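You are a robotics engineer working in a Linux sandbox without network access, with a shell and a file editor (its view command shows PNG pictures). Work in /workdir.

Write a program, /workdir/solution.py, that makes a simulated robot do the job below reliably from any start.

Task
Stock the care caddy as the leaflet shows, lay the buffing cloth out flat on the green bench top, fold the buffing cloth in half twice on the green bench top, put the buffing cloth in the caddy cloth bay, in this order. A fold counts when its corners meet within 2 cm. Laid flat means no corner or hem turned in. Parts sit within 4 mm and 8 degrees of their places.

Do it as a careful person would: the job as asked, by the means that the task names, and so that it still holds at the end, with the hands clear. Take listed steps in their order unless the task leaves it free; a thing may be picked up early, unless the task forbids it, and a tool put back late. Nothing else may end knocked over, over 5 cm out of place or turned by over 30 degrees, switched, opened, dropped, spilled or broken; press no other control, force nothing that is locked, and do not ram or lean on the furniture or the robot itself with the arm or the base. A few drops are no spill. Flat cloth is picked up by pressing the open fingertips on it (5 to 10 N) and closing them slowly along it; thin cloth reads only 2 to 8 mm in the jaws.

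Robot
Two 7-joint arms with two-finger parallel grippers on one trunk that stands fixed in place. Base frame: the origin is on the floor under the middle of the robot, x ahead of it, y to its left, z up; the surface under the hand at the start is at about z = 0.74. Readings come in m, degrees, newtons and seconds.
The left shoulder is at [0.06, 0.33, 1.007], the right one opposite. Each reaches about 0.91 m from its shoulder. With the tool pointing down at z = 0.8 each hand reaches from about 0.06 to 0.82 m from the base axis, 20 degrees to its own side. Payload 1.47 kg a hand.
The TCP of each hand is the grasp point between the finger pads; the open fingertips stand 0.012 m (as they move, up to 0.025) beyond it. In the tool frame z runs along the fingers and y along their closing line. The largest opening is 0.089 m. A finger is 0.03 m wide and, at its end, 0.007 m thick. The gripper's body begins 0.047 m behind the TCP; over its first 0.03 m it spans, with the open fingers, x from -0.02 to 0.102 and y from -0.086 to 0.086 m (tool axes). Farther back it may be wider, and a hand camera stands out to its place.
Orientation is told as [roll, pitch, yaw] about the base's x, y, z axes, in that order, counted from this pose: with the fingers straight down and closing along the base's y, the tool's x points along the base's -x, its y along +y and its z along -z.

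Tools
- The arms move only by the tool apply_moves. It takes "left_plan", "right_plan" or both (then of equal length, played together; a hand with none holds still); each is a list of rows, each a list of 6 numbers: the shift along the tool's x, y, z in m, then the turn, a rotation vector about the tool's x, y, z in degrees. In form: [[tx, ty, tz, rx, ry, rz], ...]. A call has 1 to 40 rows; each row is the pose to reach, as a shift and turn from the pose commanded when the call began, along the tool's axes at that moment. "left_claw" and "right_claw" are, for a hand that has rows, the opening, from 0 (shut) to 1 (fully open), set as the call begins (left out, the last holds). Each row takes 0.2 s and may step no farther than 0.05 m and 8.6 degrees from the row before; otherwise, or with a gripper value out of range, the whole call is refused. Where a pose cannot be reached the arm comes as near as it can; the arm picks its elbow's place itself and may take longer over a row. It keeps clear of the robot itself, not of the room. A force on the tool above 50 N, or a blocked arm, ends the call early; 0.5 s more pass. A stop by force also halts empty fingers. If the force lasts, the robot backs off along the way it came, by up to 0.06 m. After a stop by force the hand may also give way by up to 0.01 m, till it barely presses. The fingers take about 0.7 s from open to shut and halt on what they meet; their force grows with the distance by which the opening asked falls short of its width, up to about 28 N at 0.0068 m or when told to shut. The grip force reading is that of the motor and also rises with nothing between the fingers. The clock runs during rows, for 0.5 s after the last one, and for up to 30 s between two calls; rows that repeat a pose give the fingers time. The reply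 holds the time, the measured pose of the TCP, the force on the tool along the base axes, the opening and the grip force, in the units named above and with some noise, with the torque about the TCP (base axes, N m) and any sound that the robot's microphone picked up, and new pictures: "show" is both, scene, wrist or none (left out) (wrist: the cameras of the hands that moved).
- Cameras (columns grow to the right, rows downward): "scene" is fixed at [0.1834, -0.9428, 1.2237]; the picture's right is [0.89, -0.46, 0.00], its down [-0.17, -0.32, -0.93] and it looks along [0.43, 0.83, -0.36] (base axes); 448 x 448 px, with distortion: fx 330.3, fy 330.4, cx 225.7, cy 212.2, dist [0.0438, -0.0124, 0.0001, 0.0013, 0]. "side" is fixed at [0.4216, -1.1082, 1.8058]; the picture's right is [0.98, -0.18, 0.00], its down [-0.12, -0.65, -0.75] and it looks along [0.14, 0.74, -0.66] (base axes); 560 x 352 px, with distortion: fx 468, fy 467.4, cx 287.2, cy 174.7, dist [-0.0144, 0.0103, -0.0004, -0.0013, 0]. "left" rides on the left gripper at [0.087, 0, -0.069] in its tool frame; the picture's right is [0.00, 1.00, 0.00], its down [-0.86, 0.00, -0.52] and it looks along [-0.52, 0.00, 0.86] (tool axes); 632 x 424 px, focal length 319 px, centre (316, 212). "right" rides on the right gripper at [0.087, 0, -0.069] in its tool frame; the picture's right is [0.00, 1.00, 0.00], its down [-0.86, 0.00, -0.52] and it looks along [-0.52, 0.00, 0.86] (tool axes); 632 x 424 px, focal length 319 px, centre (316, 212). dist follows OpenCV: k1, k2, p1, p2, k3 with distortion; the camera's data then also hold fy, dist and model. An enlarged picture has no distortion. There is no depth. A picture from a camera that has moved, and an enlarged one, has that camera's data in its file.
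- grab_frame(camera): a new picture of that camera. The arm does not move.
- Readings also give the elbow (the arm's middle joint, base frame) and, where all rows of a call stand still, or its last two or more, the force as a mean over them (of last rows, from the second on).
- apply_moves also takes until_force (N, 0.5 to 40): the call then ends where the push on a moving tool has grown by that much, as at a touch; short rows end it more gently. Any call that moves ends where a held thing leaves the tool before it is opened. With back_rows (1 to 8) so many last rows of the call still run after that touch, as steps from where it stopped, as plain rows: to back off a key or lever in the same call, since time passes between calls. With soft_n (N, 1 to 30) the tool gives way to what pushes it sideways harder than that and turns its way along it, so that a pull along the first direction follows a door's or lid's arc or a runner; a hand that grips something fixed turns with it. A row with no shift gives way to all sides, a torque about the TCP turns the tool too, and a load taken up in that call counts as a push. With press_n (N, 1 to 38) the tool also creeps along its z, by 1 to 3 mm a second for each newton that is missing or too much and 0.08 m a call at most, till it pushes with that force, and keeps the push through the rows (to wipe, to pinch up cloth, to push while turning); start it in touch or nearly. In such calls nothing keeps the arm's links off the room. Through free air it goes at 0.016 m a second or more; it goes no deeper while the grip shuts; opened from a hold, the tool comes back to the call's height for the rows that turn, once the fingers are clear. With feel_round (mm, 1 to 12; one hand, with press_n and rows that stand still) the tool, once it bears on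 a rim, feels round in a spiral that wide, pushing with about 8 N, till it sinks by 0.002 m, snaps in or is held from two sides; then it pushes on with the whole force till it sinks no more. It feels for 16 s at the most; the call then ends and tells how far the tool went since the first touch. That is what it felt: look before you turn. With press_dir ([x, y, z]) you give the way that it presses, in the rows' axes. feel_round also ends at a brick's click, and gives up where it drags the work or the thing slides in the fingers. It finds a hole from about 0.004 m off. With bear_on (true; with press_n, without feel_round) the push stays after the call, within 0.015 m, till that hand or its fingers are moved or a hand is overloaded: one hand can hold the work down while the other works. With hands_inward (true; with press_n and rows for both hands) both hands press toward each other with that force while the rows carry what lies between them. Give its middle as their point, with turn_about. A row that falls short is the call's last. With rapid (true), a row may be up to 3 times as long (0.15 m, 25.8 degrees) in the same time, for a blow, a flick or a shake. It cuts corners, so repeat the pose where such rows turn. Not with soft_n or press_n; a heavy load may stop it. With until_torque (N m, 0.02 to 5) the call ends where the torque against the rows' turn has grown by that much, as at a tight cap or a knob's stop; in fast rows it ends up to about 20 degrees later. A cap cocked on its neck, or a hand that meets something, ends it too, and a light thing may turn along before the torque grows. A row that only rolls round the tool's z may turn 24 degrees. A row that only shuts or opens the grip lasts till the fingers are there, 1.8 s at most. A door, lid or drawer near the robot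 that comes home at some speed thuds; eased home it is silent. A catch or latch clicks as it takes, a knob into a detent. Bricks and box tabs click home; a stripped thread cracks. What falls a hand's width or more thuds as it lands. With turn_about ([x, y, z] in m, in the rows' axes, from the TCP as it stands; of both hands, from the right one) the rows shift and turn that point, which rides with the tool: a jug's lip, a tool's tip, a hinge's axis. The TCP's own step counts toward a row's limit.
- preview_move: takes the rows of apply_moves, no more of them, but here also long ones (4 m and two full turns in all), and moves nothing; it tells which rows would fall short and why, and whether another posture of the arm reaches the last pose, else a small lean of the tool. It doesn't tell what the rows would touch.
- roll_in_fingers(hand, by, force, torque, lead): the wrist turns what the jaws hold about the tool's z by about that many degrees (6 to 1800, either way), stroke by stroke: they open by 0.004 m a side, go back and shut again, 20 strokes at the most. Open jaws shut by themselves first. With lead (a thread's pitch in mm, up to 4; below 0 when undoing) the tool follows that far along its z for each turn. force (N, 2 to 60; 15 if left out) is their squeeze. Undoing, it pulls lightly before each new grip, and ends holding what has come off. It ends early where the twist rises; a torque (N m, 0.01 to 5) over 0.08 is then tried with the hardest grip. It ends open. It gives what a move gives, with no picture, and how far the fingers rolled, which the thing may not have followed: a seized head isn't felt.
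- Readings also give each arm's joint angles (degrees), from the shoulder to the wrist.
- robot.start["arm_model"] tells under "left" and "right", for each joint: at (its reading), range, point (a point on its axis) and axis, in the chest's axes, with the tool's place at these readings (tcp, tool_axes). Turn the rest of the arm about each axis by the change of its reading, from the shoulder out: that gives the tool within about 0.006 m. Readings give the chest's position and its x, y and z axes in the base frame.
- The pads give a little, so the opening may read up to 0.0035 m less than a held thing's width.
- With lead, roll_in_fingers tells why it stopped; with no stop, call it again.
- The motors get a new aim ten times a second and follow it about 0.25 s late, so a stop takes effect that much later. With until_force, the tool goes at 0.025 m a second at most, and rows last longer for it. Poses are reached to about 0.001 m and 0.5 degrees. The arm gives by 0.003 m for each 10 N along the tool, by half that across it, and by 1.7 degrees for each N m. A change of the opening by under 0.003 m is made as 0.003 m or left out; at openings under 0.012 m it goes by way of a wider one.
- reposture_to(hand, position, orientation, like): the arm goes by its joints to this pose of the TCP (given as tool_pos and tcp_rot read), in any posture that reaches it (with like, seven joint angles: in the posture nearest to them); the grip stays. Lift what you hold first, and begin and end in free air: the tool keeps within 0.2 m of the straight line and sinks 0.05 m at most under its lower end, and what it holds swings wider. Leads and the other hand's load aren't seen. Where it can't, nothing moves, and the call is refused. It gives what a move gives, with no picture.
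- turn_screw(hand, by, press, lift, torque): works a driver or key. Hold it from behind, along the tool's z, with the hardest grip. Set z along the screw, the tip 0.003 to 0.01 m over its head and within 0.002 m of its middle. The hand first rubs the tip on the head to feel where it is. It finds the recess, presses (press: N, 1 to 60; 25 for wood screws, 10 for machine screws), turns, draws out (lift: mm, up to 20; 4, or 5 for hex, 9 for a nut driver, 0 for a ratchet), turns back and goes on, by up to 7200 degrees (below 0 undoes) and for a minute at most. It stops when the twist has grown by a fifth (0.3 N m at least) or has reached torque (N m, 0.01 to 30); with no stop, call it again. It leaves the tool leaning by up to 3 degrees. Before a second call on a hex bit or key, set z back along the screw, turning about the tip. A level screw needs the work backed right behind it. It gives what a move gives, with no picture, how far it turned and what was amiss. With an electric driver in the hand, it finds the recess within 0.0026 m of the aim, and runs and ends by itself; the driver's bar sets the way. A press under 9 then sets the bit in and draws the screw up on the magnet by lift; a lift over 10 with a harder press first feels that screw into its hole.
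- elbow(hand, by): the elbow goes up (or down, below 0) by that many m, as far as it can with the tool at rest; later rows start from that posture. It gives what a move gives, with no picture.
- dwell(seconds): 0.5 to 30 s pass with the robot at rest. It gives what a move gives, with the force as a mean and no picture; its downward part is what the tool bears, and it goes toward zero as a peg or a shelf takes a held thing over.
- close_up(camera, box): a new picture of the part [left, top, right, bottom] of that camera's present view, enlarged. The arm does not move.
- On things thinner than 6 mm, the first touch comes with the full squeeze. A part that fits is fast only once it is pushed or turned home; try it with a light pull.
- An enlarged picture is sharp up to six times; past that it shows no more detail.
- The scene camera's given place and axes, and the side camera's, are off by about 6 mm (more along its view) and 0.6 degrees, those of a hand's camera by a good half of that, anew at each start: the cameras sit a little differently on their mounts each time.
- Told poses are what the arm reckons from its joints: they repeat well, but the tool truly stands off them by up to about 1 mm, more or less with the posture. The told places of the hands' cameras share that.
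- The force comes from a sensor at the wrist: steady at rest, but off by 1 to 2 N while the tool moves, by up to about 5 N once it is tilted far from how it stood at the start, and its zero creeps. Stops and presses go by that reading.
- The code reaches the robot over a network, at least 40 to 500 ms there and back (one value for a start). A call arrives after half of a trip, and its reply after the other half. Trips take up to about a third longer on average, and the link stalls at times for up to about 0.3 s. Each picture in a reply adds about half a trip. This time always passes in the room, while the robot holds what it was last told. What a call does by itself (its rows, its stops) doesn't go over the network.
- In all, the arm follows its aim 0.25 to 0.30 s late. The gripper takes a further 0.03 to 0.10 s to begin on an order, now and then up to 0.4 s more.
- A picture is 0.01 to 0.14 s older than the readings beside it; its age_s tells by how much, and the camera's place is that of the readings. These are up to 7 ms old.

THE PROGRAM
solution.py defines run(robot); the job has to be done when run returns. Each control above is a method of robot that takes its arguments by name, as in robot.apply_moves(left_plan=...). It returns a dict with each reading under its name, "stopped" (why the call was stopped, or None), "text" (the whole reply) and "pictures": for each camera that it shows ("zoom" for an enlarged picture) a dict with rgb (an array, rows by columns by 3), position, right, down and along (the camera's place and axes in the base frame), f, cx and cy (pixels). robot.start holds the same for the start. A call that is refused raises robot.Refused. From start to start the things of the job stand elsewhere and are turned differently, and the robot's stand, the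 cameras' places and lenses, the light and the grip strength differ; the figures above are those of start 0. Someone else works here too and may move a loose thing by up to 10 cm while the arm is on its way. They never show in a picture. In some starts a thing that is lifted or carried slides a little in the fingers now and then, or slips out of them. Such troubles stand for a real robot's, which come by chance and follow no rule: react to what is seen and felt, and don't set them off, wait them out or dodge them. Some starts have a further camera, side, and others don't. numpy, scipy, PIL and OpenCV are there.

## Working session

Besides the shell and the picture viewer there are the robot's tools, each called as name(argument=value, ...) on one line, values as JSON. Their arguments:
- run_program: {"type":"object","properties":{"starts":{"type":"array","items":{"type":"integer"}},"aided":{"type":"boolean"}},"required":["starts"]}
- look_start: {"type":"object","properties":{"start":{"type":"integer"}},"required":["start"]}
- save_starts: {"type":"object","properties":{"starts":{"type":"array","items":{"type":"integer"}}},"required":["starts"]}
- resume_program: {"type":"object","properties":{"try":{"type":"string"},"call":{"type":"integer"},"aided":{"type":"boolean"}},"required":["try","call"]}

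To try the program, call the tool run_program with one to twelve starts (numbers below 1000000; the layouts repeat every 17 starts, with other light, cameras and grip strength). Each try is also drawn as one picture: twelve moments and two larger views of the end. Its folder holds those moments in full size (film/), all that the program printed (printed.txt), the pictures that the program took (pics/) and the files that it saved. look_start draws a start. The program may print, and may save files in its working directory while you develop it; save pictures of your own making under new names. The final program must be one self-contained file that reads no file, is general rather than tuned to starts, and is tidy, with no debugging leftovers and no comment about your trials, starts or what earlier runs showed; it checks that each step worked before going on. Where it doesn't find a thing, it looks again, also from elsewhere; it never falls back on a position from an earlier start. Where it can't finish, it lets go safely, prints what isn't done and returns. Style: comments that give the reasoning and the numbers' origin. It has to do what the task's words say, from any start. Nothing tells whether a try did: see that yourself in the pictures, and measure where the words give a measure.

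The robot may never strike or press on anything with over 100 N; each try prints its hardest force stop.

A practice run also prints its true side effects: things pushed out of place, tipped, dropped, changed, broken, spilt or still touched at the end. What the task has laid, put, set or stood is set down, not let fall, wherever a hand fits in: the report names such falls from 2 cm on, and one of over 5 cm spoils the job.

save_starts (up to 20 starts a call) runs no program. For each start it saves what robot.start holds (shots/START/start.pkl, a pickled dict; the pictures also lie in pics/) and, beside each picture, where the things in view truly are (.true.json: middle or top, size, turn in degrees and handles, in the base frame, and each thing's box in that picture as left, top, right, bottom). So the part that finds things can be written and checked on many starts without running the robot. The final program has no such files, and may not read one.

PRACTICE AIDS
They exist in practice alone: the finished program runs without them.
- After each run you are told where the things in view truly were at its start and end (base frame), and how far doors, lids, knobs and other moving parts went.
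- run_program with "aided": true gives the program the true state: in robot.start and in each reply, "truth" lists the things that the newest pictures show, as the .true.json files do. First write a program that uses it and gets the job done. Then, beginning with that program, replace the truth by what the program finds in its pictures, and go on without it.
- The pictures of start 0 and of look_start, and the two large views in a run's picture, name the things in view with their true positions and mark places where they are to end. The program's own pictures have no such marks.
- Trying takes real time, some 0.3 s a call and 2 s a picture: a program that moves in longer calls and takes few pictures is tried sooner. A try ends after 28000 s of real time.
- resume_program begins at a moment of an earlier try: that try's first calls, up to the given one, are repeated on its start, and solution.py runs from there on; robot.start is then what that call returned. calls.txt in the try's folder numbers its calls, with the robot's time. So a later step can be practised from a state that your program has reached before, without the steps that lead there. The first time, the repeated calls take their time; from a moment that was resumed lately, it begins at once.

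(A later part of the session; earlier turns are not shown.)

run_program(starts=[0,8,1,2,3,5,6,7], aided=true)

```text
start 0: the program ran to its end; ended at 329 s after 170 calls; force stops 0; side effects: ck paste is still touched; picture: runs/014_start0/film.png
truly, at the start (base frame, m): guitar polish bottle middle [0.393, -0.368, 0.796], turned -91.0 degrees; lemon oil bottle middle [0.301, -0.284, 0.789], turned 161.0 degrees; fret paste tin middle [0.343, -0.108, 0.753], turned 46.0 degrees; string cleaner stick middle [0.376, -0.269, 0.78], turned 45.0 degrees; fret eraser middle [0.445, 0.059, 0.754], turned -123.0 degrees; dusting brush middle [0.466, -0.008, 0.79], turned -83.0 degrees; buffing cloth middle [0.529, 0.203, 0.759], its own corners [[0.486, 0.209, 0.741], [0.553, 0.142, 0.741], [0.571, 0.149, 0.801], [0.549, 0.329, 0.742]], 25% lying open; green bench top top [0.678, 0.035, 0.74], turned 90.0 degrees; caddy cloth bay top [0.532, -0.136, 0.746], turned 90.0 degrees; care caddy middle [0.532, -0.202, 0.757], turned -90.0 degrees
truly, at the end (base frame, m): guitar polish bottle middle [0.59, -0.332, 0.804], turned -92.0 degrees; lemon oil bottle middle [0.592, -0.265, 0.797], turned -90.0 degrees; fret paste tin middle [0.343, -0.115, 0.805], turned 46.0 degrees; string cleaner stick middle [0.376, -0.269, 0.78], turned 45.0 degrees; fret eraser middle [0.445, 0.059, 0.754], turned -123.0 degrees; dusting brush middle [0.466, -0.008, 0.79], turned -83.0 degrees; buffing cloth middle [0.529, 0.203, 0.759], its own corners [[0.486, 0.209, 0.741], [0.553, 0.142, 0.741], [0.571, 0.149, 0.801], [0.549, 0.329, 0.742]], 25% lying open; green bench top top [0.678, 0.035, 0.74], turned 90.0 degrees; caddy cloth bay top [0.53, -0.136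, 0.746], turned 88.0 degrees; care caddy middle [0.529, -0.202, 0.757], turned -92.0 degrees

start 8: the program ran to its end; ended at 181 s after 115 calls; force stops 0; side effects: none; picture: runs/014_start8/film.png
truly, at the start (base frame, m): guitar polish bottle middle [0.425, -0.294, 0.796], turned 102.0 degrees; lemon oil bottle middle [0.397, -0.032, 0.789], turned 66.0 degrees; fret paste tin middle [0.39, -0.108, 0.753], turned -176.0 degrees; string cleaner stick middle [0.447, -0.206, 0.78], turned 14.0 degrees; fret eraser middle [0.354, -0.169, 0.754], turned 158.0 degrees; dusting brush middle [0.397, 0.1, 0.79], turned -61.0 degrees; buffing cloth middle [0.532, 0.272, 0.762], its own corners [[0.487, 0.279, 0.741], [0.52, 0.2, 0.741], [0.488, 0.265, 0.787], [0.623, 0.382, 0.742]], 22% lying open; green bench top top [0.727, 0.085, 0.74], turned 90.0 degrees; caddy cloth bay top [0.582, -0.086, 0.746], turned 90.0 degrees; care caddy middle [0.582, -0.152, 0.757], turned -90.0 degrees; care kit leaflet middle [0.813, -0.124, 0.873], turned -94.0 degrees
truly, at the end (base frame, m): guitar polish bottle middle [0.648, -0.28, 0.804], turned 103.0 degrees; lemon oil bottle middle [0.648, -0.211, 0.797], turned 127.0 degrees; fret paste tin middle [0.582, -0.279, 0.775], turned -82.0 degrees; string cleaner stick middle [0.426, -0.238, 0.751], turned -29.0 degrees; fret eraser middle [0.354, -0.169, 0.754], turned 158.0 degrees; dusting brush middle [0.397, 0.1, 0.79], turned -61.0 degrees; buffing cloth middle [0.532, 0.272, 0.762], its own corners [[0.487, 0.279, 0.741], [0.52, 0.2, 0.741], [0.488, 0.265, 0.787], [0.623, 0.382, 0.742]], 22% lying open; green bench top top [0.727, 0.085, 0.74], turned 90.0 degrees; caddy cloth bay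 top [0.582, -0.086, 0.746], turned 90.0 degrees; care caddy middle [0.582, -0.152, 0.757], turned -90.0 degrees; care kit leaflet middle [0.813, -0.124, 0.873], turned -94.0 degrees

start 1: the program ran to its end; ended at 303 s after 150 calls; force stops 0; side effects: none; picture: runs/014_start1/film.png
truly, at the start (base frame, m): guitar polish bottle middle [0.472, -0.277, 0.796], turned -102.0 degrees; lemon oil bottle middle [0.44, -0.167, 0.789], turned 165.0 degrees; fret paste tin middle [0.452, 0.079, 0.753], turned -10.0 degrees; string cleaner stick middle [0.455, -0.377, 0.78], turned -75.0 degrees; fret eraser middle [0.649, 0.032, 0.754], turned 3.0 degrees; dusting brush middle [0.504, -0.018, 0.79], turned -80.0 degrees; buffing cloth middle [0.573, 0.195, 0.76], its own corners [[0.522, 0.193, 0.741], [0.558, 0.101, 0.741], [0.502, 0.182, 0.759], [0.661, 0.281, 0.741]], 21% lying open; green bench top top [0.777, 0.035, 0.74], turned 90.0 degrees; caddy cloth bay top [0.632, -0.136, 0.746], turned 90.0 degrees; care caddy middle [0.632, -0.202, 0.757], turned -90.0 degrees
truly, at the end (base frame, m): guitar polish bottle middle [0.695, -0.334, 0.804], turned -103.0 degrees; lemon oil bottle middle [0.696, -0.266, 0.797], turned -136.0 degrees; fret paste tin middle [0.452, 0.079, 0.753], turned -10.0 degrees; string cleaner stick middle [0.455, -0.377, 0.78], turned -75.0 degrees; fret eraser middle [0.649, 0.032, 0.754], turned 3.0 degrees; dusting brush middle [0.504, -0.018, 0.79], turned -80.0 degrees; buffing cloth middle [0.573, 0.195, 0.76], its own corners [[0.522, 0.193, 0.741], [0.558, 0.101, 0.741], [0.502, 0.182, 0.759], [0.661, 0.281, 0.741]], 21% lying open; green bench top top [0.777, 0.035, 0.74], turned 90.0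 degrees; caddy cloth bay top [0.632, -0.138, 0.746], turned 89.0 degrees; care caddy middle [0.631, -0.204, 0.757], turned -91.0 degrees; preamp valve middle [0.731, -0.66, 0.786], turned -90.0 degrees; power valve middle [0.795, -0.66, 0.801], turned -90.0 degrees; power valve middle [0.859, -0.66, 0.801], turned -90.0 degrees; preamp valve middle [0.731, -0.724, 0.786], turned -90.0 degrees

start 2: the program ran to its end; ended at 183 s after 107 calls; force stops 0; side effects: none; picture: runs/014_start2/film.png
truly, at the start (base frame, m): guitar polish bottle middle [0.354, -0.129, 0.796], turned 0.0 degrees; lemon oil bottle middle [0.486, 0.029, 0.789], turned -49.0 degrees; fret paste tin middle [0.429, -0.204, 0.753], turned -172.0 degrees; string cleaner stick middle [0.405, -0.314, 0.78], turned -56.0 degrees; fret eraser middle [0.359, 0.0, 0.754], turned -66.0 degrees; dusting brush middle [0.546, 0.051, 0.79], turned -124.0 degrees; buffing cloth middle [0.515, 0.221, 0.758], its own corners [[0.478, 0.229, 0.741], [0.504, 0.122, 0.741], [0.451, 0.195, 0.745], [0.596, 0.329, 0.741]], 23% lying open; green bench top top [0.727, 0.035, 0.74], turned 90.0 degrees; caddy cloth bay top [0.582, -0.136, 0.746], turned 90.0 degrees; care caddy middle [0.582, -0.202, 0.757], turned -90.0 degrees
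truly, at the end (base frame, m): guitar polish bottle middle [0.645, -0.328, 0.804], turned -2.0 degrees; lemon oil bottle middle [0.646, -0.259, 0.797], turned 9.0 degrees; fret paste tin middle [0.578, -0.325, 0.775], turned -94.0 degrees; string cleaner stick middle [0.585, -0.259, 0.788], turned -53.0 degrees; fret eraser middle [0.359, 0.0, 0.754], turned -66.0 degrees; dusting brush middle [0.546, 0.051, 0.79], turned -124.0 degrees; buffing cloth middle [0.515, 0.221, 0.758], its own corners [[0.478, 0.229, 0.741], [0.504, 0.122, 0.741], [0.451, 0.195, 0.745], [0.596, 0.329, 0.741]], 23% lying open; green bench top top [0.727, 0.035, 0.74], turned 90.0 degrees; caddy cloth bay top [0.584, -0.132, 0.746], turned 88.0 degrees; care caddy middle [0.582, -0.198, 0.757], turned -92.0 degrees; preamp valve middle [0.681, -0.66, 0.786], turned -90.0 degrees; power valve middle [0.745, -0.66, 0.801], turned -90.0 degrees; power valve middle [0.809, -0.66, 0.801], turned -90.0 degrees; preamp valve middle [0.681, -0.724, 0.786], turned -90.0 degrees; valve rack middle [0.745, -0.692, 0.751], turned -90.0 degrees; rectifier valve middle [0.809, -0.724, 0.793], turned -90.0 degrees

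start 3: the program ran to its end; ended at 179 s after 88 calls; force stops 0; side effects: none; picture: runs/014_start3/film.png
truly, at the start (base frame, m): guitar polish bottle middle [0.301, -0.248, 0.796], turned -48.0 degrees; lemon oil bottle middle [0.368, -0.177, 0.789], turned 104.0 degrees; fret paste tin middle [0.392, 0.165, 0.753], turned 108.0 degrees; string cleaner stick middle [0.344, -0.328, 0.78], turned 72.0 degrees; fret eraser middle [0.383, -0.397, 0.754], turned -46.0 degrees; dusting brush middle [0.424, 0.021, 0.79], turned -87.0 degrees; buffing cloth middle [0.555, 0.188, 0.762], its own corners [[0.511, 0.191, 0.741], [0.57, 0.113, 0.741], [0.512, 0.174, 0.767], [0.63, 0.291, 0.741]], 23% lying open; green bench top top [0.677, 0.035, 0.74], turned 90.0 degrees; caddy cloth bay top [0.532, -0.136, 0.746], turned 90.0 degrees; care caddy middle [0.532, -0.202, 0.757], turned -90.0 degrees
truly, at the end (base frame, m): guitar polish bottle middle [0.598, -0.33, 0.804], turned -48.0 degrees; lemon oil bottle middle [0.598, -0.262, 0.797], turned 104.0 degrees; fret paste tin middle [0.533, -0.328, 0.775], turned -114.0 degrees; string cleaner stick middle [0.344, -0.328, 0.78], turned 72.0 degrees; fret eraser middle [0.383, -0.397, 0.754], turned -46.0 degrees; dusting brush middle [0.424, 0.021, 0.79], turned -87.0 degrees; buffing cloth middle [0.555, 0.188, 0.762], its own corners [[0.511, 0.191, 0.741], [0.57, 0.113, 0.741], [0.512, 0.174, 0.767], [0.63, 0.291, 0.741]], 23% lying open; green bench top top [0.677, 0.035, 0.74], turned 90.0 degrees; caddy cloth bay top [0.532, -0.136, 0.746], turned 90.0 degrees; care caddy middle [0.532, -0.202, 0.757], turned -90.0 degrees; preamp valve middle [0.631, -0.66, 0.786], turned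 -90.0 degrees; power valve middle [0.695, -0.66, 0.801], turned -90.0 degrees; care kit leaflet middle [0.845, -0.097, 0.873], turned -107.0 degrees; power valve middle [0.759, -0.66, 0.801], turned -90.0 degrees; preamp valve middle [0.631, -0.724, 0.786], turned -90.0 degrees; valve rack middle [0.695, -0.692, 0.751], turned -90.0 degrees

start 5: the program ran to its end; ended at 144 s after 95 calls; force stops 0; side effects: none; picture: runs/014_start5/film.png
truly, at the start (base frame, m): guitar polish bottle middle [0.313, -0.271, 0.796], turned -43.0 degrees; lemon oil bottle middle [0.381, -0.307, 0.789], turned 110.0 degrees; fret paste tin middle [0.362, -0.105, 0.753], turned -145.0 degrees; string cleaner stick middle [0.324, -0.195, 0.78], turned -144.0 degrees; fret eraser middle [0.461, 0.058, 0.754], turned -138.0 degrees; dusting brush middle [0.373, -0.033, 0.79], turned -64.0 degrees; buffing cloth middle [0.484, 0.199, 0.76], its own corners [[0.437, 0.175, 0.741], [0.488, 0.11, 0.741], [0.421, 0.15, 0.763], [0.538, 0.288, 0.744]], 21% lying open; green bench top top [0.677, 0.085, 0.74], turned 90.0 degrees; caddy cloth bay top [0.532, -0.086, 0.746], turned 90.0 degrees; care caddy middle [0.532, -0.152, 0.757], turned -90.0 degrees; care kit leaflet middle [0.835, -0.106, 0.873], turned -90.0 degrees
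truly, at the end (base frame, m): guitar polish bottle middle [0.598, -0.28, 0.804], turned -42.0 degrees; lemon oil bottle middle [0.598, -0.212, 0.797], turned 170.0 degrees; fret paste tin middle [0.532, -0.28, 0.775], turned -53.0 degrees; string cleaner stick middle [0.536, -0.211, 0.788], turned -144.0 degrees; fret eraser middle [0.461, 0.057, 0.754], turned -140.0 degrees; dusting brush middle [0.373, -0.033, 0.79], turned -64.0 degrees; buffing cloth middle [0.484, 0.199, 0.76], its own corners [[0.437, 0.175, 0.741], [0.488, 0.11, 0.741], [0.421, 0.15, 0.763], [0.538, 0.288, 0.744]], 21% lying open; green bench top top [0.677, 0.085, 0.74], turned 90.0 degrees; caddy cloth bay top [0.532, -0.086, 0.746], turned 90.0 degrees; care caddy middle [0.532, -0.152, 0.757], turned -90.0 degrees; care kit leaflet middle [0.835, -0.106, 0.873], turned -90.0 degrees

start 6: the program ran to its end; ended at 159 s after 94 calls; force stops 0; side effects: none; picture: runs/014_start6/film.png
truly, at the start (base frame, m): guitar polish bottle middle [0.486, -0.211, 0.796], turned 155.0 degrees; lemon oil bottle middle [0.388, -0.197, 0.789], turned -110.0 degrees; fret paste tin middle [0.47, 0.036, 0.753], turned -4.0 degrees; string cleaner stick middle [0.407, -0.281, 0.78], turned -27.0 degrees; fret eraser middle [0.487, -0.328, 0.754], turned -35.0 degrees; dusting brush middle [0.525, -0.002, 0.79], turned -73.0 degrees; buffing cloth middle [0.646, 0.211, 0.762], its own corners [[0.598, 0.225, 0.741], [0.647, 0.131, 0.741], [0.604, 0.218, 0.754], [0.716, 0.342, 0.741]], 21% lying open; green bench top top [0.777, 0.035, 0.74], turned 90.0 degrees; caddy cloth bay top [0.632, -0.136, 0.746], turned 90.0 degrees; care caddy middle [0.632, -0.202, 0.757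], turned -90.0 degrees
truly, at the end (base frame, m): guitar polish bottle middle [0.7, -0.329, 0.804], turned 155.0 degrees; lemon oil bottle middle [0.701, -0.261, 0.797], turned -50.0 degrees; fret paste tin middle [0.635, -0.329, 0.775], turned -74.0 degrees; string cleaner stick middle [0.637, -0.261, 0.788], turned -27.0 degrees; fret eraser middle [0.486, -0.328, 0.754], turned -35.0 degrees; dusting brush middle [0.525, -0.002, 0.79], turned -73.0 degrees; buffing cloth middle [0.646, 0.211, 0.762], its own corners [[0.598, 0.225, 0.741], [0.647, 0.131, 0.741], [0.604, 0.218, 0.754], [0.716, 0.342, 0.741]], 21% lying open; green bench top top [0.777, 0.035, 0.74], turned 90.0 degrees; caddy cloth bay top [0.634, -0.134, 0.746], turned 90.0 degrees; care caddy middle [0.634, -0.2, 0.757], turned -90.0 degrees

start 7: the program ran to its end; ended at 285 s after 156 calls; force stops 0; side effects: none; picture: runs/014_start7/film.png
truly, at the start (base frame, m): guitar polish bottle middle [0.365, -0.163, 0.796], turned -120.0 degrees; lemon oil bottle middle [0.333, -0.273, 0.789], turned 77.0 degrees; fret paste tin middle [0.32, 0.146, 0.753], turned -50.0 degrees; string cleaner stick middle [0.285, -0.28, 0.78], turned -107.0 degrees; fret eraser middle [0.343, -0.029, 0.754], turned 161.0 degrees; dusting brush middle [0.341, 0.026, 0.79], turned -79.0 degrees; buffing cloth middle [0.458, 0.246, 0.763], its own corners [[0.408, 0.25, 0.741], [0.428, 0.142, 0.741], [0.392, 0.236, 0.796], [0.547, 0.356, 0.741]], 23% lying open; green bench top top [0.677, 0.135, 0.74], turned 90.0 degrees; caddy cloth bay top [0.532, -0.036, 0.746], turned 90.0 degrees; care caddy middle [0.532, -0.102, 0.757], turned -90.0 degrees; care kit leaflet middle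 [0.841, -0.05, 0.873], turned -89.0 degrees
truly, at the end (base frame, m): guitar polish bottle middle [0.599, -0.23, 0.804], turned -119.0 degrees; lemon oil bottle middle [0.599, -0.161, 0.797], turned 137.0 degrees; fret paste tin middle [0.531, -0.229, 0.775], turned 31.0 degrees; string cleaner stick middle [0.535, -0.161, 0.788], turned 173.0 degrees; fret eraser middle [0.469, -0.228, 0.779], turned 90.0 degrees; dusting brush middle [0.473, -0.16, 0.798], turned -79.0 degrees; buffing cloth middle [0.458, 0.246, 0.763], its own corners [[0.408, 0.25, 0.741], [0.428, 0.142, 0.741], [0.392, 0.236, 0.796], [0.547, 0.356, 0.741]], 23% lying open; green bench top top [0.677, 0.135, 0.74], turned 90.0 degrees; caddy cloth bay top [0.532, -0.036, 0.746], turned 90.0 degrees; care caddy middle [0.532, -0.102, 0.757], turned -90.0 degrees; preamp valve middle [0.631, -0.56, 0.786], turned -90.0 degrees; power valve middle [0.695, -0.56, 0.801], turned -90.0 degrees; power valve middle [0.759, -0.56, 0.801], turned -90.0 degrees; preamp valve middle [0.631, -0.624, 0.786], turned -90.0 degrees; valve rack middle [0.695, -0.592, 0.751], turned -90.0 degrees; preamp valve middle [0.695, -0.624, 0.786], turned -90.0 degrees
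```

```bash
cd /workdir; ls dev; wc -l dev/*.py; cat mk.sh; cat dev/a_motion.py
```

```text
a_motion.py
b_view.py
c_find.py
d_bench.py
dbg.py
e1.py
e2.py
e3.py
e3h.py
e4.py
e_stock.py
fitik.py
kin0.py
ld.py
lib0.py
quiet.py
r1.py
r2.py
show.py
t_cad.py
t_col.py
t_col2.py
t_find.py
t_ih.py
t_item.py
t_item2.py
t_kin.py
t_m.py
t_prof.py
t_prof2.py
t_rect.py
t_v.py
t_ws.py
   354 dev/a_motion.py
   200 dev/b_view.py
   454 dev/c_find.py
   225 dev/d_bench.py
    40 dev/dbg.py
    27 dev/e1.py
    34 dev/e2.py
    10 dev/e3.py
    10 dev/e3h.py
    21 dev/e4.py
   311 dev/e_stock.py
    13 dev/fitik.py
    33 dev/kin0.py
    20 dev/ld.py
    61 dev/lib0.py
     4 dev/quiet.py
    18 dev/r1.py
    10 dev/r2.py
    15 dev/show.py
    39 dev/t_cad.py
    25 dev/t_col.py
    26 dev/t_col2.py
     7 dev/t_find.py
     7 dev/t_ih.py
    19 dev/t_item.py
    16 dev/t_item2.py
    10 dev/t_kin.py
    18 dev/t_m.py
    11 dev/t_prof.py
    12 dev/t_prof2.py
    11 dev/t_rect.py
    21 dev/t_v.py
     6 dev/t_ws.py
  2088 total
#!/bin/sh
cd /workdir/dev && cat [a-h]_*.py dbg.py "$@" > ../solution.py && python3 -m py_compile ../solution.py && wc -l ../solution.py
import cv2
import numpy as np
from scipy import ndimage, optimize
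from scipy.spatial.transform import Rotation

HANDS = ("left", "right")
OTHER = {"left": "right", "right": "left"}
UP = np.array([0.0, 0.0, 1.0])
BENCH = 0.74                                # height of the bench top, as given

# ---------------------------------------------------------------------------
# The hand, from the robot's description
# ---------------------------------------------------------------------------
FINGERS_DOWN = np.diag([-1.0, 1.0, -1.0])   # tool axes at roll = pitch = yaw = 0
FULL_OPENING = 0.089
CAMERA_AT = np.array([0.087, 0.0, -0.069])  # in the tool's frame


class Failed(Exception):
    """A step could not be done; the text says which."""


def tip_length(opening):
    """How far the fingertips stand beyond the TCP. They swing on links, from
    0.012 m when open to 0.025 m (the values between: touched on the bench)."""
    return float(np.interp(opening, [0.0, 0.022, 0.044, 0.067, 0.089],
                           [0.0242, 0.025, 0.0237, 0.0195, 0.012]))


def hand_boxes(opening):
    """The hand as boxes (two corners each, tool frame), measured in pictures
    of one hand taken by the other. The first ten are the fingers and their links."""
    tip, pad = tip_length(opening), opening / 2
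    finger = [(0.0, 0.008, 0.008), (0.008, 0.040, 0.014), (0.040, 0.052, 0.024),
              (0.052, 0.064, 0.033), (0.064, 0.095, 0.044)]     # from and to (behind the tip), thickness
    boxes = [[(-0.016, side * pad, tip - end), (0.016, side * (pad + thick), tip - start)]
             for side in (1, -1) for start, end, thick in finger]
    boxes += [[(-0.024, -0.053, -0.100), (0.030, 0.053, -0.047)],     # body
              [(-0.038, -0.053, -0.190), (0.038, 0.053, -0.100)],
              [(-0.058, -0.016, -0.122), (-0.030, 0.016, -0.080)],    # box on its back
              [(0.030, -0.006, -0.130), (0.075, 0.006, -0.090)],      # the camera and its stalk
              [(0.073, -0.016, -0.100), (0.112, 0.016, -0.063)]]
    return np.array(boxes)


def box_points(box, spacing):
    """Points on a box's faces, corners included, at most `spacing` apart."""
    counts = np.ceil(np.abs(box[1] - box[0]) / spacing).astype(int) + 1
    index = np.indices(counts).reshape(3, -1).T
    index = index[((index == 0) | (index == counts - 1)).any(1)]
    return box[0] + index / (counts - 1) * (box[1] - box[0])


def hand_points(opening, spacing=0.011):
    return np.vstack([box_points(box, spacing) for box in hand_boxes(opening)])


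class Block:
    """An obstacle: a box whose upright edges are rounded by `radius`, so also a cylinder."""

    def __init__(self, centre, axes, half, radius=0.0):
        self.centre, self.axes, self.half, self.radius = centre, axes, np.array(half), radius

    def points(self):
        return self.centre + box_points(np.array([-self.half, self.half]), 0.05) @ self.axes.T

    def distance(self, points):
        beyond = np.maximum(np.abs((points - self.centre) @ self.axes) - self.half, 0)
        sideways = np.maximum(np.hypot(beyond[..., 0], beyond[..., 1]) - self.radius, 0)
        return np.hypot(sideways, beyond[..., 2])


def turn(axis, angle):
    """Rotation matrix about a unit axis, angle in radians (Rodrigues)."""
    x, y, z = axis
    cross = np.array([[0, -z, y], [z, 0, -x], [-y, x, 0]])
    return np.eye(3) + np.sin(angle) * cross + (1 - np.cos(angle)) * cross @ cross


def rotvec(matrix):
    return Rotation.from_matrix(matrix).as_rotvec()


def heading(degrees):
    """Level unit vector at that angle from the base's x."""
    return np.array([np.cos(np.radians(degrees)), np.sin(np.radians(degrees)), 0.0])


def bearing(vector):
    return float(np.degrees(np.arctan2(vector[1], vector[0])))


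def wrap(degrees, period=360.0):
    return (degrees + period / 2) % period - period / 2


def unit(vector):
    return np.asarray(vector, float) / max(np.linalg.norm(vector), 1e-9)


def at(xy, z):
    return np.array([xy[0], xy[1], z], float)


def attitude(yaw, lean=0.0, toward=0.0):
    """Tool axes: fingers down, turned by yaw, then leant so that the tips
    swing by `lean` degrees toward the heading `toward`."""
    return (turn(np.cross(heading(toward), UP), np.radians(lean))
            @ turn(UP, np.radians(yaw)) @ FINGERS_DOWN)


# ---------------------------------------------------------------------------
# Kinematics. The robot does not keep its arms off the room, so every path is
# first played through on this model.
# ---------------------------------------------------------------------------
class Chain:
    """One arm, built from robot.start["arm_model"]."""

    HAND = hand_points(0.06, spacing=0.035)

    def __init__(self, model, chest):
        self.zero = np.radians(model["at"])
        self.limits = np.radians(model["range"])
        self.points = np.array(model["point"]) + chest
        self.axes = np.array([unit(a) for a in model["axis"]])
        self.tcp = np.array(model["tcp"]) + chest
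        self.tool = np.array(model["tool_axes"]).T
        self.shoulder = self.points[0]

    def forward(self, q):
        """TCP, tool axes, and each joint's point and axis at the angles q."""
        rot, shift = np.eye(3), np.zeros(3)
        points, axes = np.empty((7, 3)), np.empty((7, 3))
        for i in range(7):
            points[i] = rot @ self.points[i] + shift
            axes[i] = rot @ self.axes[i]
            rot = rot @ turn(self.axes[i], q[i] - self.zero[i])
            shift = points[i] - rot @ self.points[i]
        return rot @ self.tcp + shift, rot @ self.tool, points, axes

    @staticmethod
    def swivel(points):
        """Angle of the elbow about the line shoulder-wrist; 0 is on top, and
        it grows toward the robot's left."""
        line = unit(points[4] - points[0])
        left = unit(np.cross(UP, line))
        elbow = points[3] - points[0]
        return np.arctan2(elbow @ left, elbow @ np.cross(line, left))

    def solve(self, q, pos, rot, swivel=None, rounds=8):
        """Joint angles for a pose by least-norm steps from q, which is how
        the robot itself picks its elbow. None if the pose is not reached."""
        q = np.array(q, float)
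        for _ in range(rounds):
            p, r, points, axes = self.forward(q)
            error = np.r_[pos - p, rotvec(rot @ r.T)]
            jac = np.vstack([np.cross(axes, p - points).T, axes.T])
            if swivel is not None:
                now = self.swivel(points)
                slope = [(self.swivel(self.forward(q + 1e-4 * e)[2]) - now) / 1e-4
                         for e in np.eye(7)]
                jac = np.vstack([jac, 0.2 * np.array(slope)])
                error = np.r_[error, 0.2 * (swivel - now)]
            if np.abs(error).max() < 3e-4:
                return q
            step = jac.T @ np.linalg.solve(jac @ jac.T + 1e-5 * np.eye(len(error)), error)
            q += step * min(1.0, 0.4 / np.abs(step).max())
        return None

    def posture(self, pos, rot, swivel):
        """Joint angles with the elbow above, swung by `swivel` (radians)."""
        azimuth = np.radians(bearing(pos - self.shoulder))
        sense = self.axes[0][2]        # the left arm counts its odd joints the other way
        side = np.sign(swivel)
        seed = np.array([sense * (azimuth - 1.3 * side), -0.5 * abs(side),
                         sense * 1.3 * side, 1.9, 0.0, 1.2, 0.0])
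        r = self.forward(seed)[1]
        seed[6] = sense * np.arctan2(rot[:, 0] @ r[:, 1], rot[:, 0] @ r[:, 0])
        q = self.solve(seed, pos, rot, swivel, rounds=40)
        if q is None:
            return None
        q[0::2] = wrap(q[0::2], 2 * np.pi)
        return q

    def spheres(self, q):
        """Centres and radii of spheres round the links and on the hand. The
        housings at the elbow stand 0.115 m out to one side, those at the wrist 0.08 m."""
        p, r, points, axes = self.forward(q)
        elbow, wrist = points[3], points[4]
        housing = elbow + 0.07 * axes[3]
        arm = [elbow, housing, points[2], 0.6 * housing + 0.4 * wrist, 0.3 * elbow + 0.7 * wrist,
               wrist + 0.035 * axes[5], wrist - 0.035 * axes[5], points[6]]
        return (np.vstack([arm, p - 0.21 * r[:, 2], p + self.HAND @ r.T]),
                np.r_[np.full(9, 0.048), np.zeros(len(self.HAND))])


def between(start, goal, share, spin):
    """The pose part of the way from start to goal. `spin` adds whole turns
    about the fingers' axis, to go round the way that joint 7 has room for."""
    (p0, r0), (p1, r1) = start, goal
    axis = np.cross(r0[:, 2], r1[:, 2])
    swing = np.arctan2(np.linalg.norm(axis), r0[:, 2] @ r1[:, 2])
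    axis = unit(axis)
    rest = (turn(axis, swing) @ r0).T @ r1
    twist = np.arctan2(rest[1, 0], rest[0, 0]) + 2 * np.pi * spin
    return (p0 + share * (p1 - p0), turn(axis, share * swing) @ r0 @ turn(UP, share * twist),
            np.degrees(np.hypot(swing, twist)))


class Rig:
    """The robot, moved by poses in the base frame."""

    # The left elbow leans inward, away from the wall beside the bench, and far
    # enough that the upper arm never passes the upright, where it could flip.
    SWIVEL = {"left": np.radians(-30.0), "right": 0.0}
    # Room kept to the joints' ends (degrees): near them the robot swings its elbow.
    MARGIN = np.radians([[12, 12, 12, 22, 12, 12, 35], [12, 12, 12, 10, 12, 12, 35]])

    def __init__(self, robot):
        self.robot = robot
        self.now = robot.start
        chest = np.array(robot.start["chest position"])
        self.chain = {h: Chain(robot.start["arm_model"][h], chest) for h in HANDS}
        self.mount = {h: np.zeros(6) for h in HANDS}   # the cameras' errors, once measured
        self.light = {}                                # the green top's colour in each
        self.wall_y = None
        self.obstacles = []      # Blocks that the whole arm keeps off

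    def call(self, name, **args):
        reply = getattr(self.robot, name)(**args)
        if "left_tool_pos" in reply:
            self.now = reply
        return reply

    def pose(self, hand):
        rot = Rotation.from_euler("xyz", self.now[hand + "_tcp_rot"], degrees=True)
        return np.array(self.now[hand + "_tool_pos"]), rot.as_matrix() @ FINGERS_DOWN

    def joints(self, hand):
        return np.radians(self.now[hand + "_joint angles"])

    def opening(self, hand):
        return self.now[hand + "_gripper_width"]

    def force(self, hand):
        return np.array(self.now[hand + "_wrist_force"])

    # -- planning -------------------------------------------------------------
    def room(self, hand, q):
        """The arm's least distance from the wall and the other obstacles."""
        centres, radii = self.chain[hand].spheres(q)
        least = 1.0 if self.wall_y is None else (self.wall_y - centres[:, 1] - radii).min()
        for block in self.obstacles:
            least = min(least, (block.distance(centres) - radii).min())
        return least

    def slack(self, hand, q):
        """The least room that any joint has beyond its margin (radians)."""
        low, high = self.chain[hand].limits.T
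        return (np.array([q - low, high - q]) - self.MARGIN).min()

    def follow(self, hand, q, poses):
        """Joint angles after the poses, or None if the arm falls short or
        comes too near a joint's end or an obstacle (unless it is leaving)."""
        slack, room = min(self.slack(hand, q) - 0.03, 0), min(self.room(hand, q) - 0.004, 0.008)
        for pos, rot in poses:
            q = self.chain[hand].solve(q, pos, rot)
            if q is None or self.slack(hand, q) < slack or self.room(hand, q) < room:
                return None
        return q

    def fits(self, hand, poses):
        """Whether the hand, in its usual posture, can go through these poses."""
        q = self.chain[hand].posture(*poses[0], self.SWIVEL[hand])
        if q is None or self.slack(hand, q) < 0 or self.room(hand, q) < 0.012:
            return False
        rows = self.rows({hand: poses[0]}, {hand: poses[1:]}, 0.08, 20.0)[hand]
        return self.follow(hand, q, rows) is not None

    def way(self, hand, path, start=None):
        """The whole turns about the fingers (see `between`) with which the arm
        gets along the path, from where it is or after `start`; None if it can't."""
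        q, here = self.joints(hand), self.pose(hand)
        if start is not None:
            q, here = self.follow(hand, q, self.rows({hand: here}, {hand: [start]}, 0.04, 10.0)[hand]), start
        for spin in (0, 1, -1) if q is not None else ():
            rows = self.rows({hand: here}, {hand: path}, 0.04, 10.0, {hand: spin})[hand]
            if self.follow(hand, q, rows) is not None:
                return spin
        return None

    @staticmethod
    def rows(starts, paths, step, degrees, spins=None):
        """The hands' paths, cut alike into rows of at most step and degrees."""
        here = dict(starts)
        rows = {h: [] for h in paths}
        for i in range(len(next(iter(paths.values())))):
            spin = {h: spins[h] if spins and i == 0 else 0 for h in paths}
            count = max(max(np.linalg.norm(paths[h][i][0] - here[h][0]) / step,
                            between(here[h], paths[h][i], 0, spin[h])[2] / degrees) for h in paths)
            count = max(1, int(np.ceil(count)))
            for h in paths:
                rows[h] += [between(here[h], paths[h][i], k / count, spin[h])[:2]
                            for k in range(1, count + 1)]
                here[h] = paths[h][i]
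        return rows

    # -- moving ---------------------------------------------------------------
    def play(self, paths, step=0.04, degrees=8.0, hold=0, grip=None, **options):
        """Move the hands together through their lists of (position, axes)."""
        starts = {h: self.pose(h) for h in paths}
        spins = {h: self.way(h, paths[h]) for h in paths}
        for h in paths:
            if spins[h] is None:
                raise Failed(f"the {h} arm has no clear way to {np.round(paths[h][-1][0], 3)}")
        rows = self.rows(starts, paths, step, degrees, spins)
        rows = {h: r + r[-1:] * hold for h, r in rows.items()}
        count = len(next(iter(rows.values())))
        for first in range(0, count, 40):
            for h in paths:
                pos, rot = starts[h]
                part = rows[h][first:first + 40]
                options[h + "_plan"] = [np.r_[(p - pos) @ rot, np.degrees(rotvec(rot.T @ r))].tolist()
                                        for p, r in part]
                if grip is not None:
                    options[h + "_claw"] = float(np.clip(grip / FULL_OPENING, 0, 1))
                starts[h] = part[-1]
            reply = self.call("apply_moves", **options)
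            if reply["stopped"]:
                break
        return reply

    def go(self, hand, pos, rot=None, **options):
        rot = self.pose(hand)[1] if rot is None else rot
        return self.play({hand: [(np.asarray(pos, float), rot)]}, **options)

    def grip(self, hands, opening, rows=1, **options):
        """Set the opening (m) with the arms at rest."""
        for h in [hands] if isinstance(hands, str) else hands:
            options[h + "_plan"] = [[0.0] * 6] * rows
            options[h + "_claw"] = float(np.clip(opening / FULL_OPENING, 0, 1))
        return self.call("apply_moves", **options)

    def settle_elbow(self, hand, tolerance=8.0):
        """Bring the elbow back to its usual place; the tool stays."""
        chain, (pos, rot) = self.chain[hand], self.pose(hand)
        q = self.joints(hand)
        goal = chain.posture(pos, rot, self.SWIVEL[hand])
        if goal is None or self.slack(hand, goal) < -0.2:
            return
        if np.abs(goal - q).max() < np.radians(tolerance):
            return
        self.call("reposture_to", hand=hand, position=pos.tolist(),
                  orientation=list(self.now[hand + "_tcp_rot"]), like=np.degrees(goal).tolist())
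```

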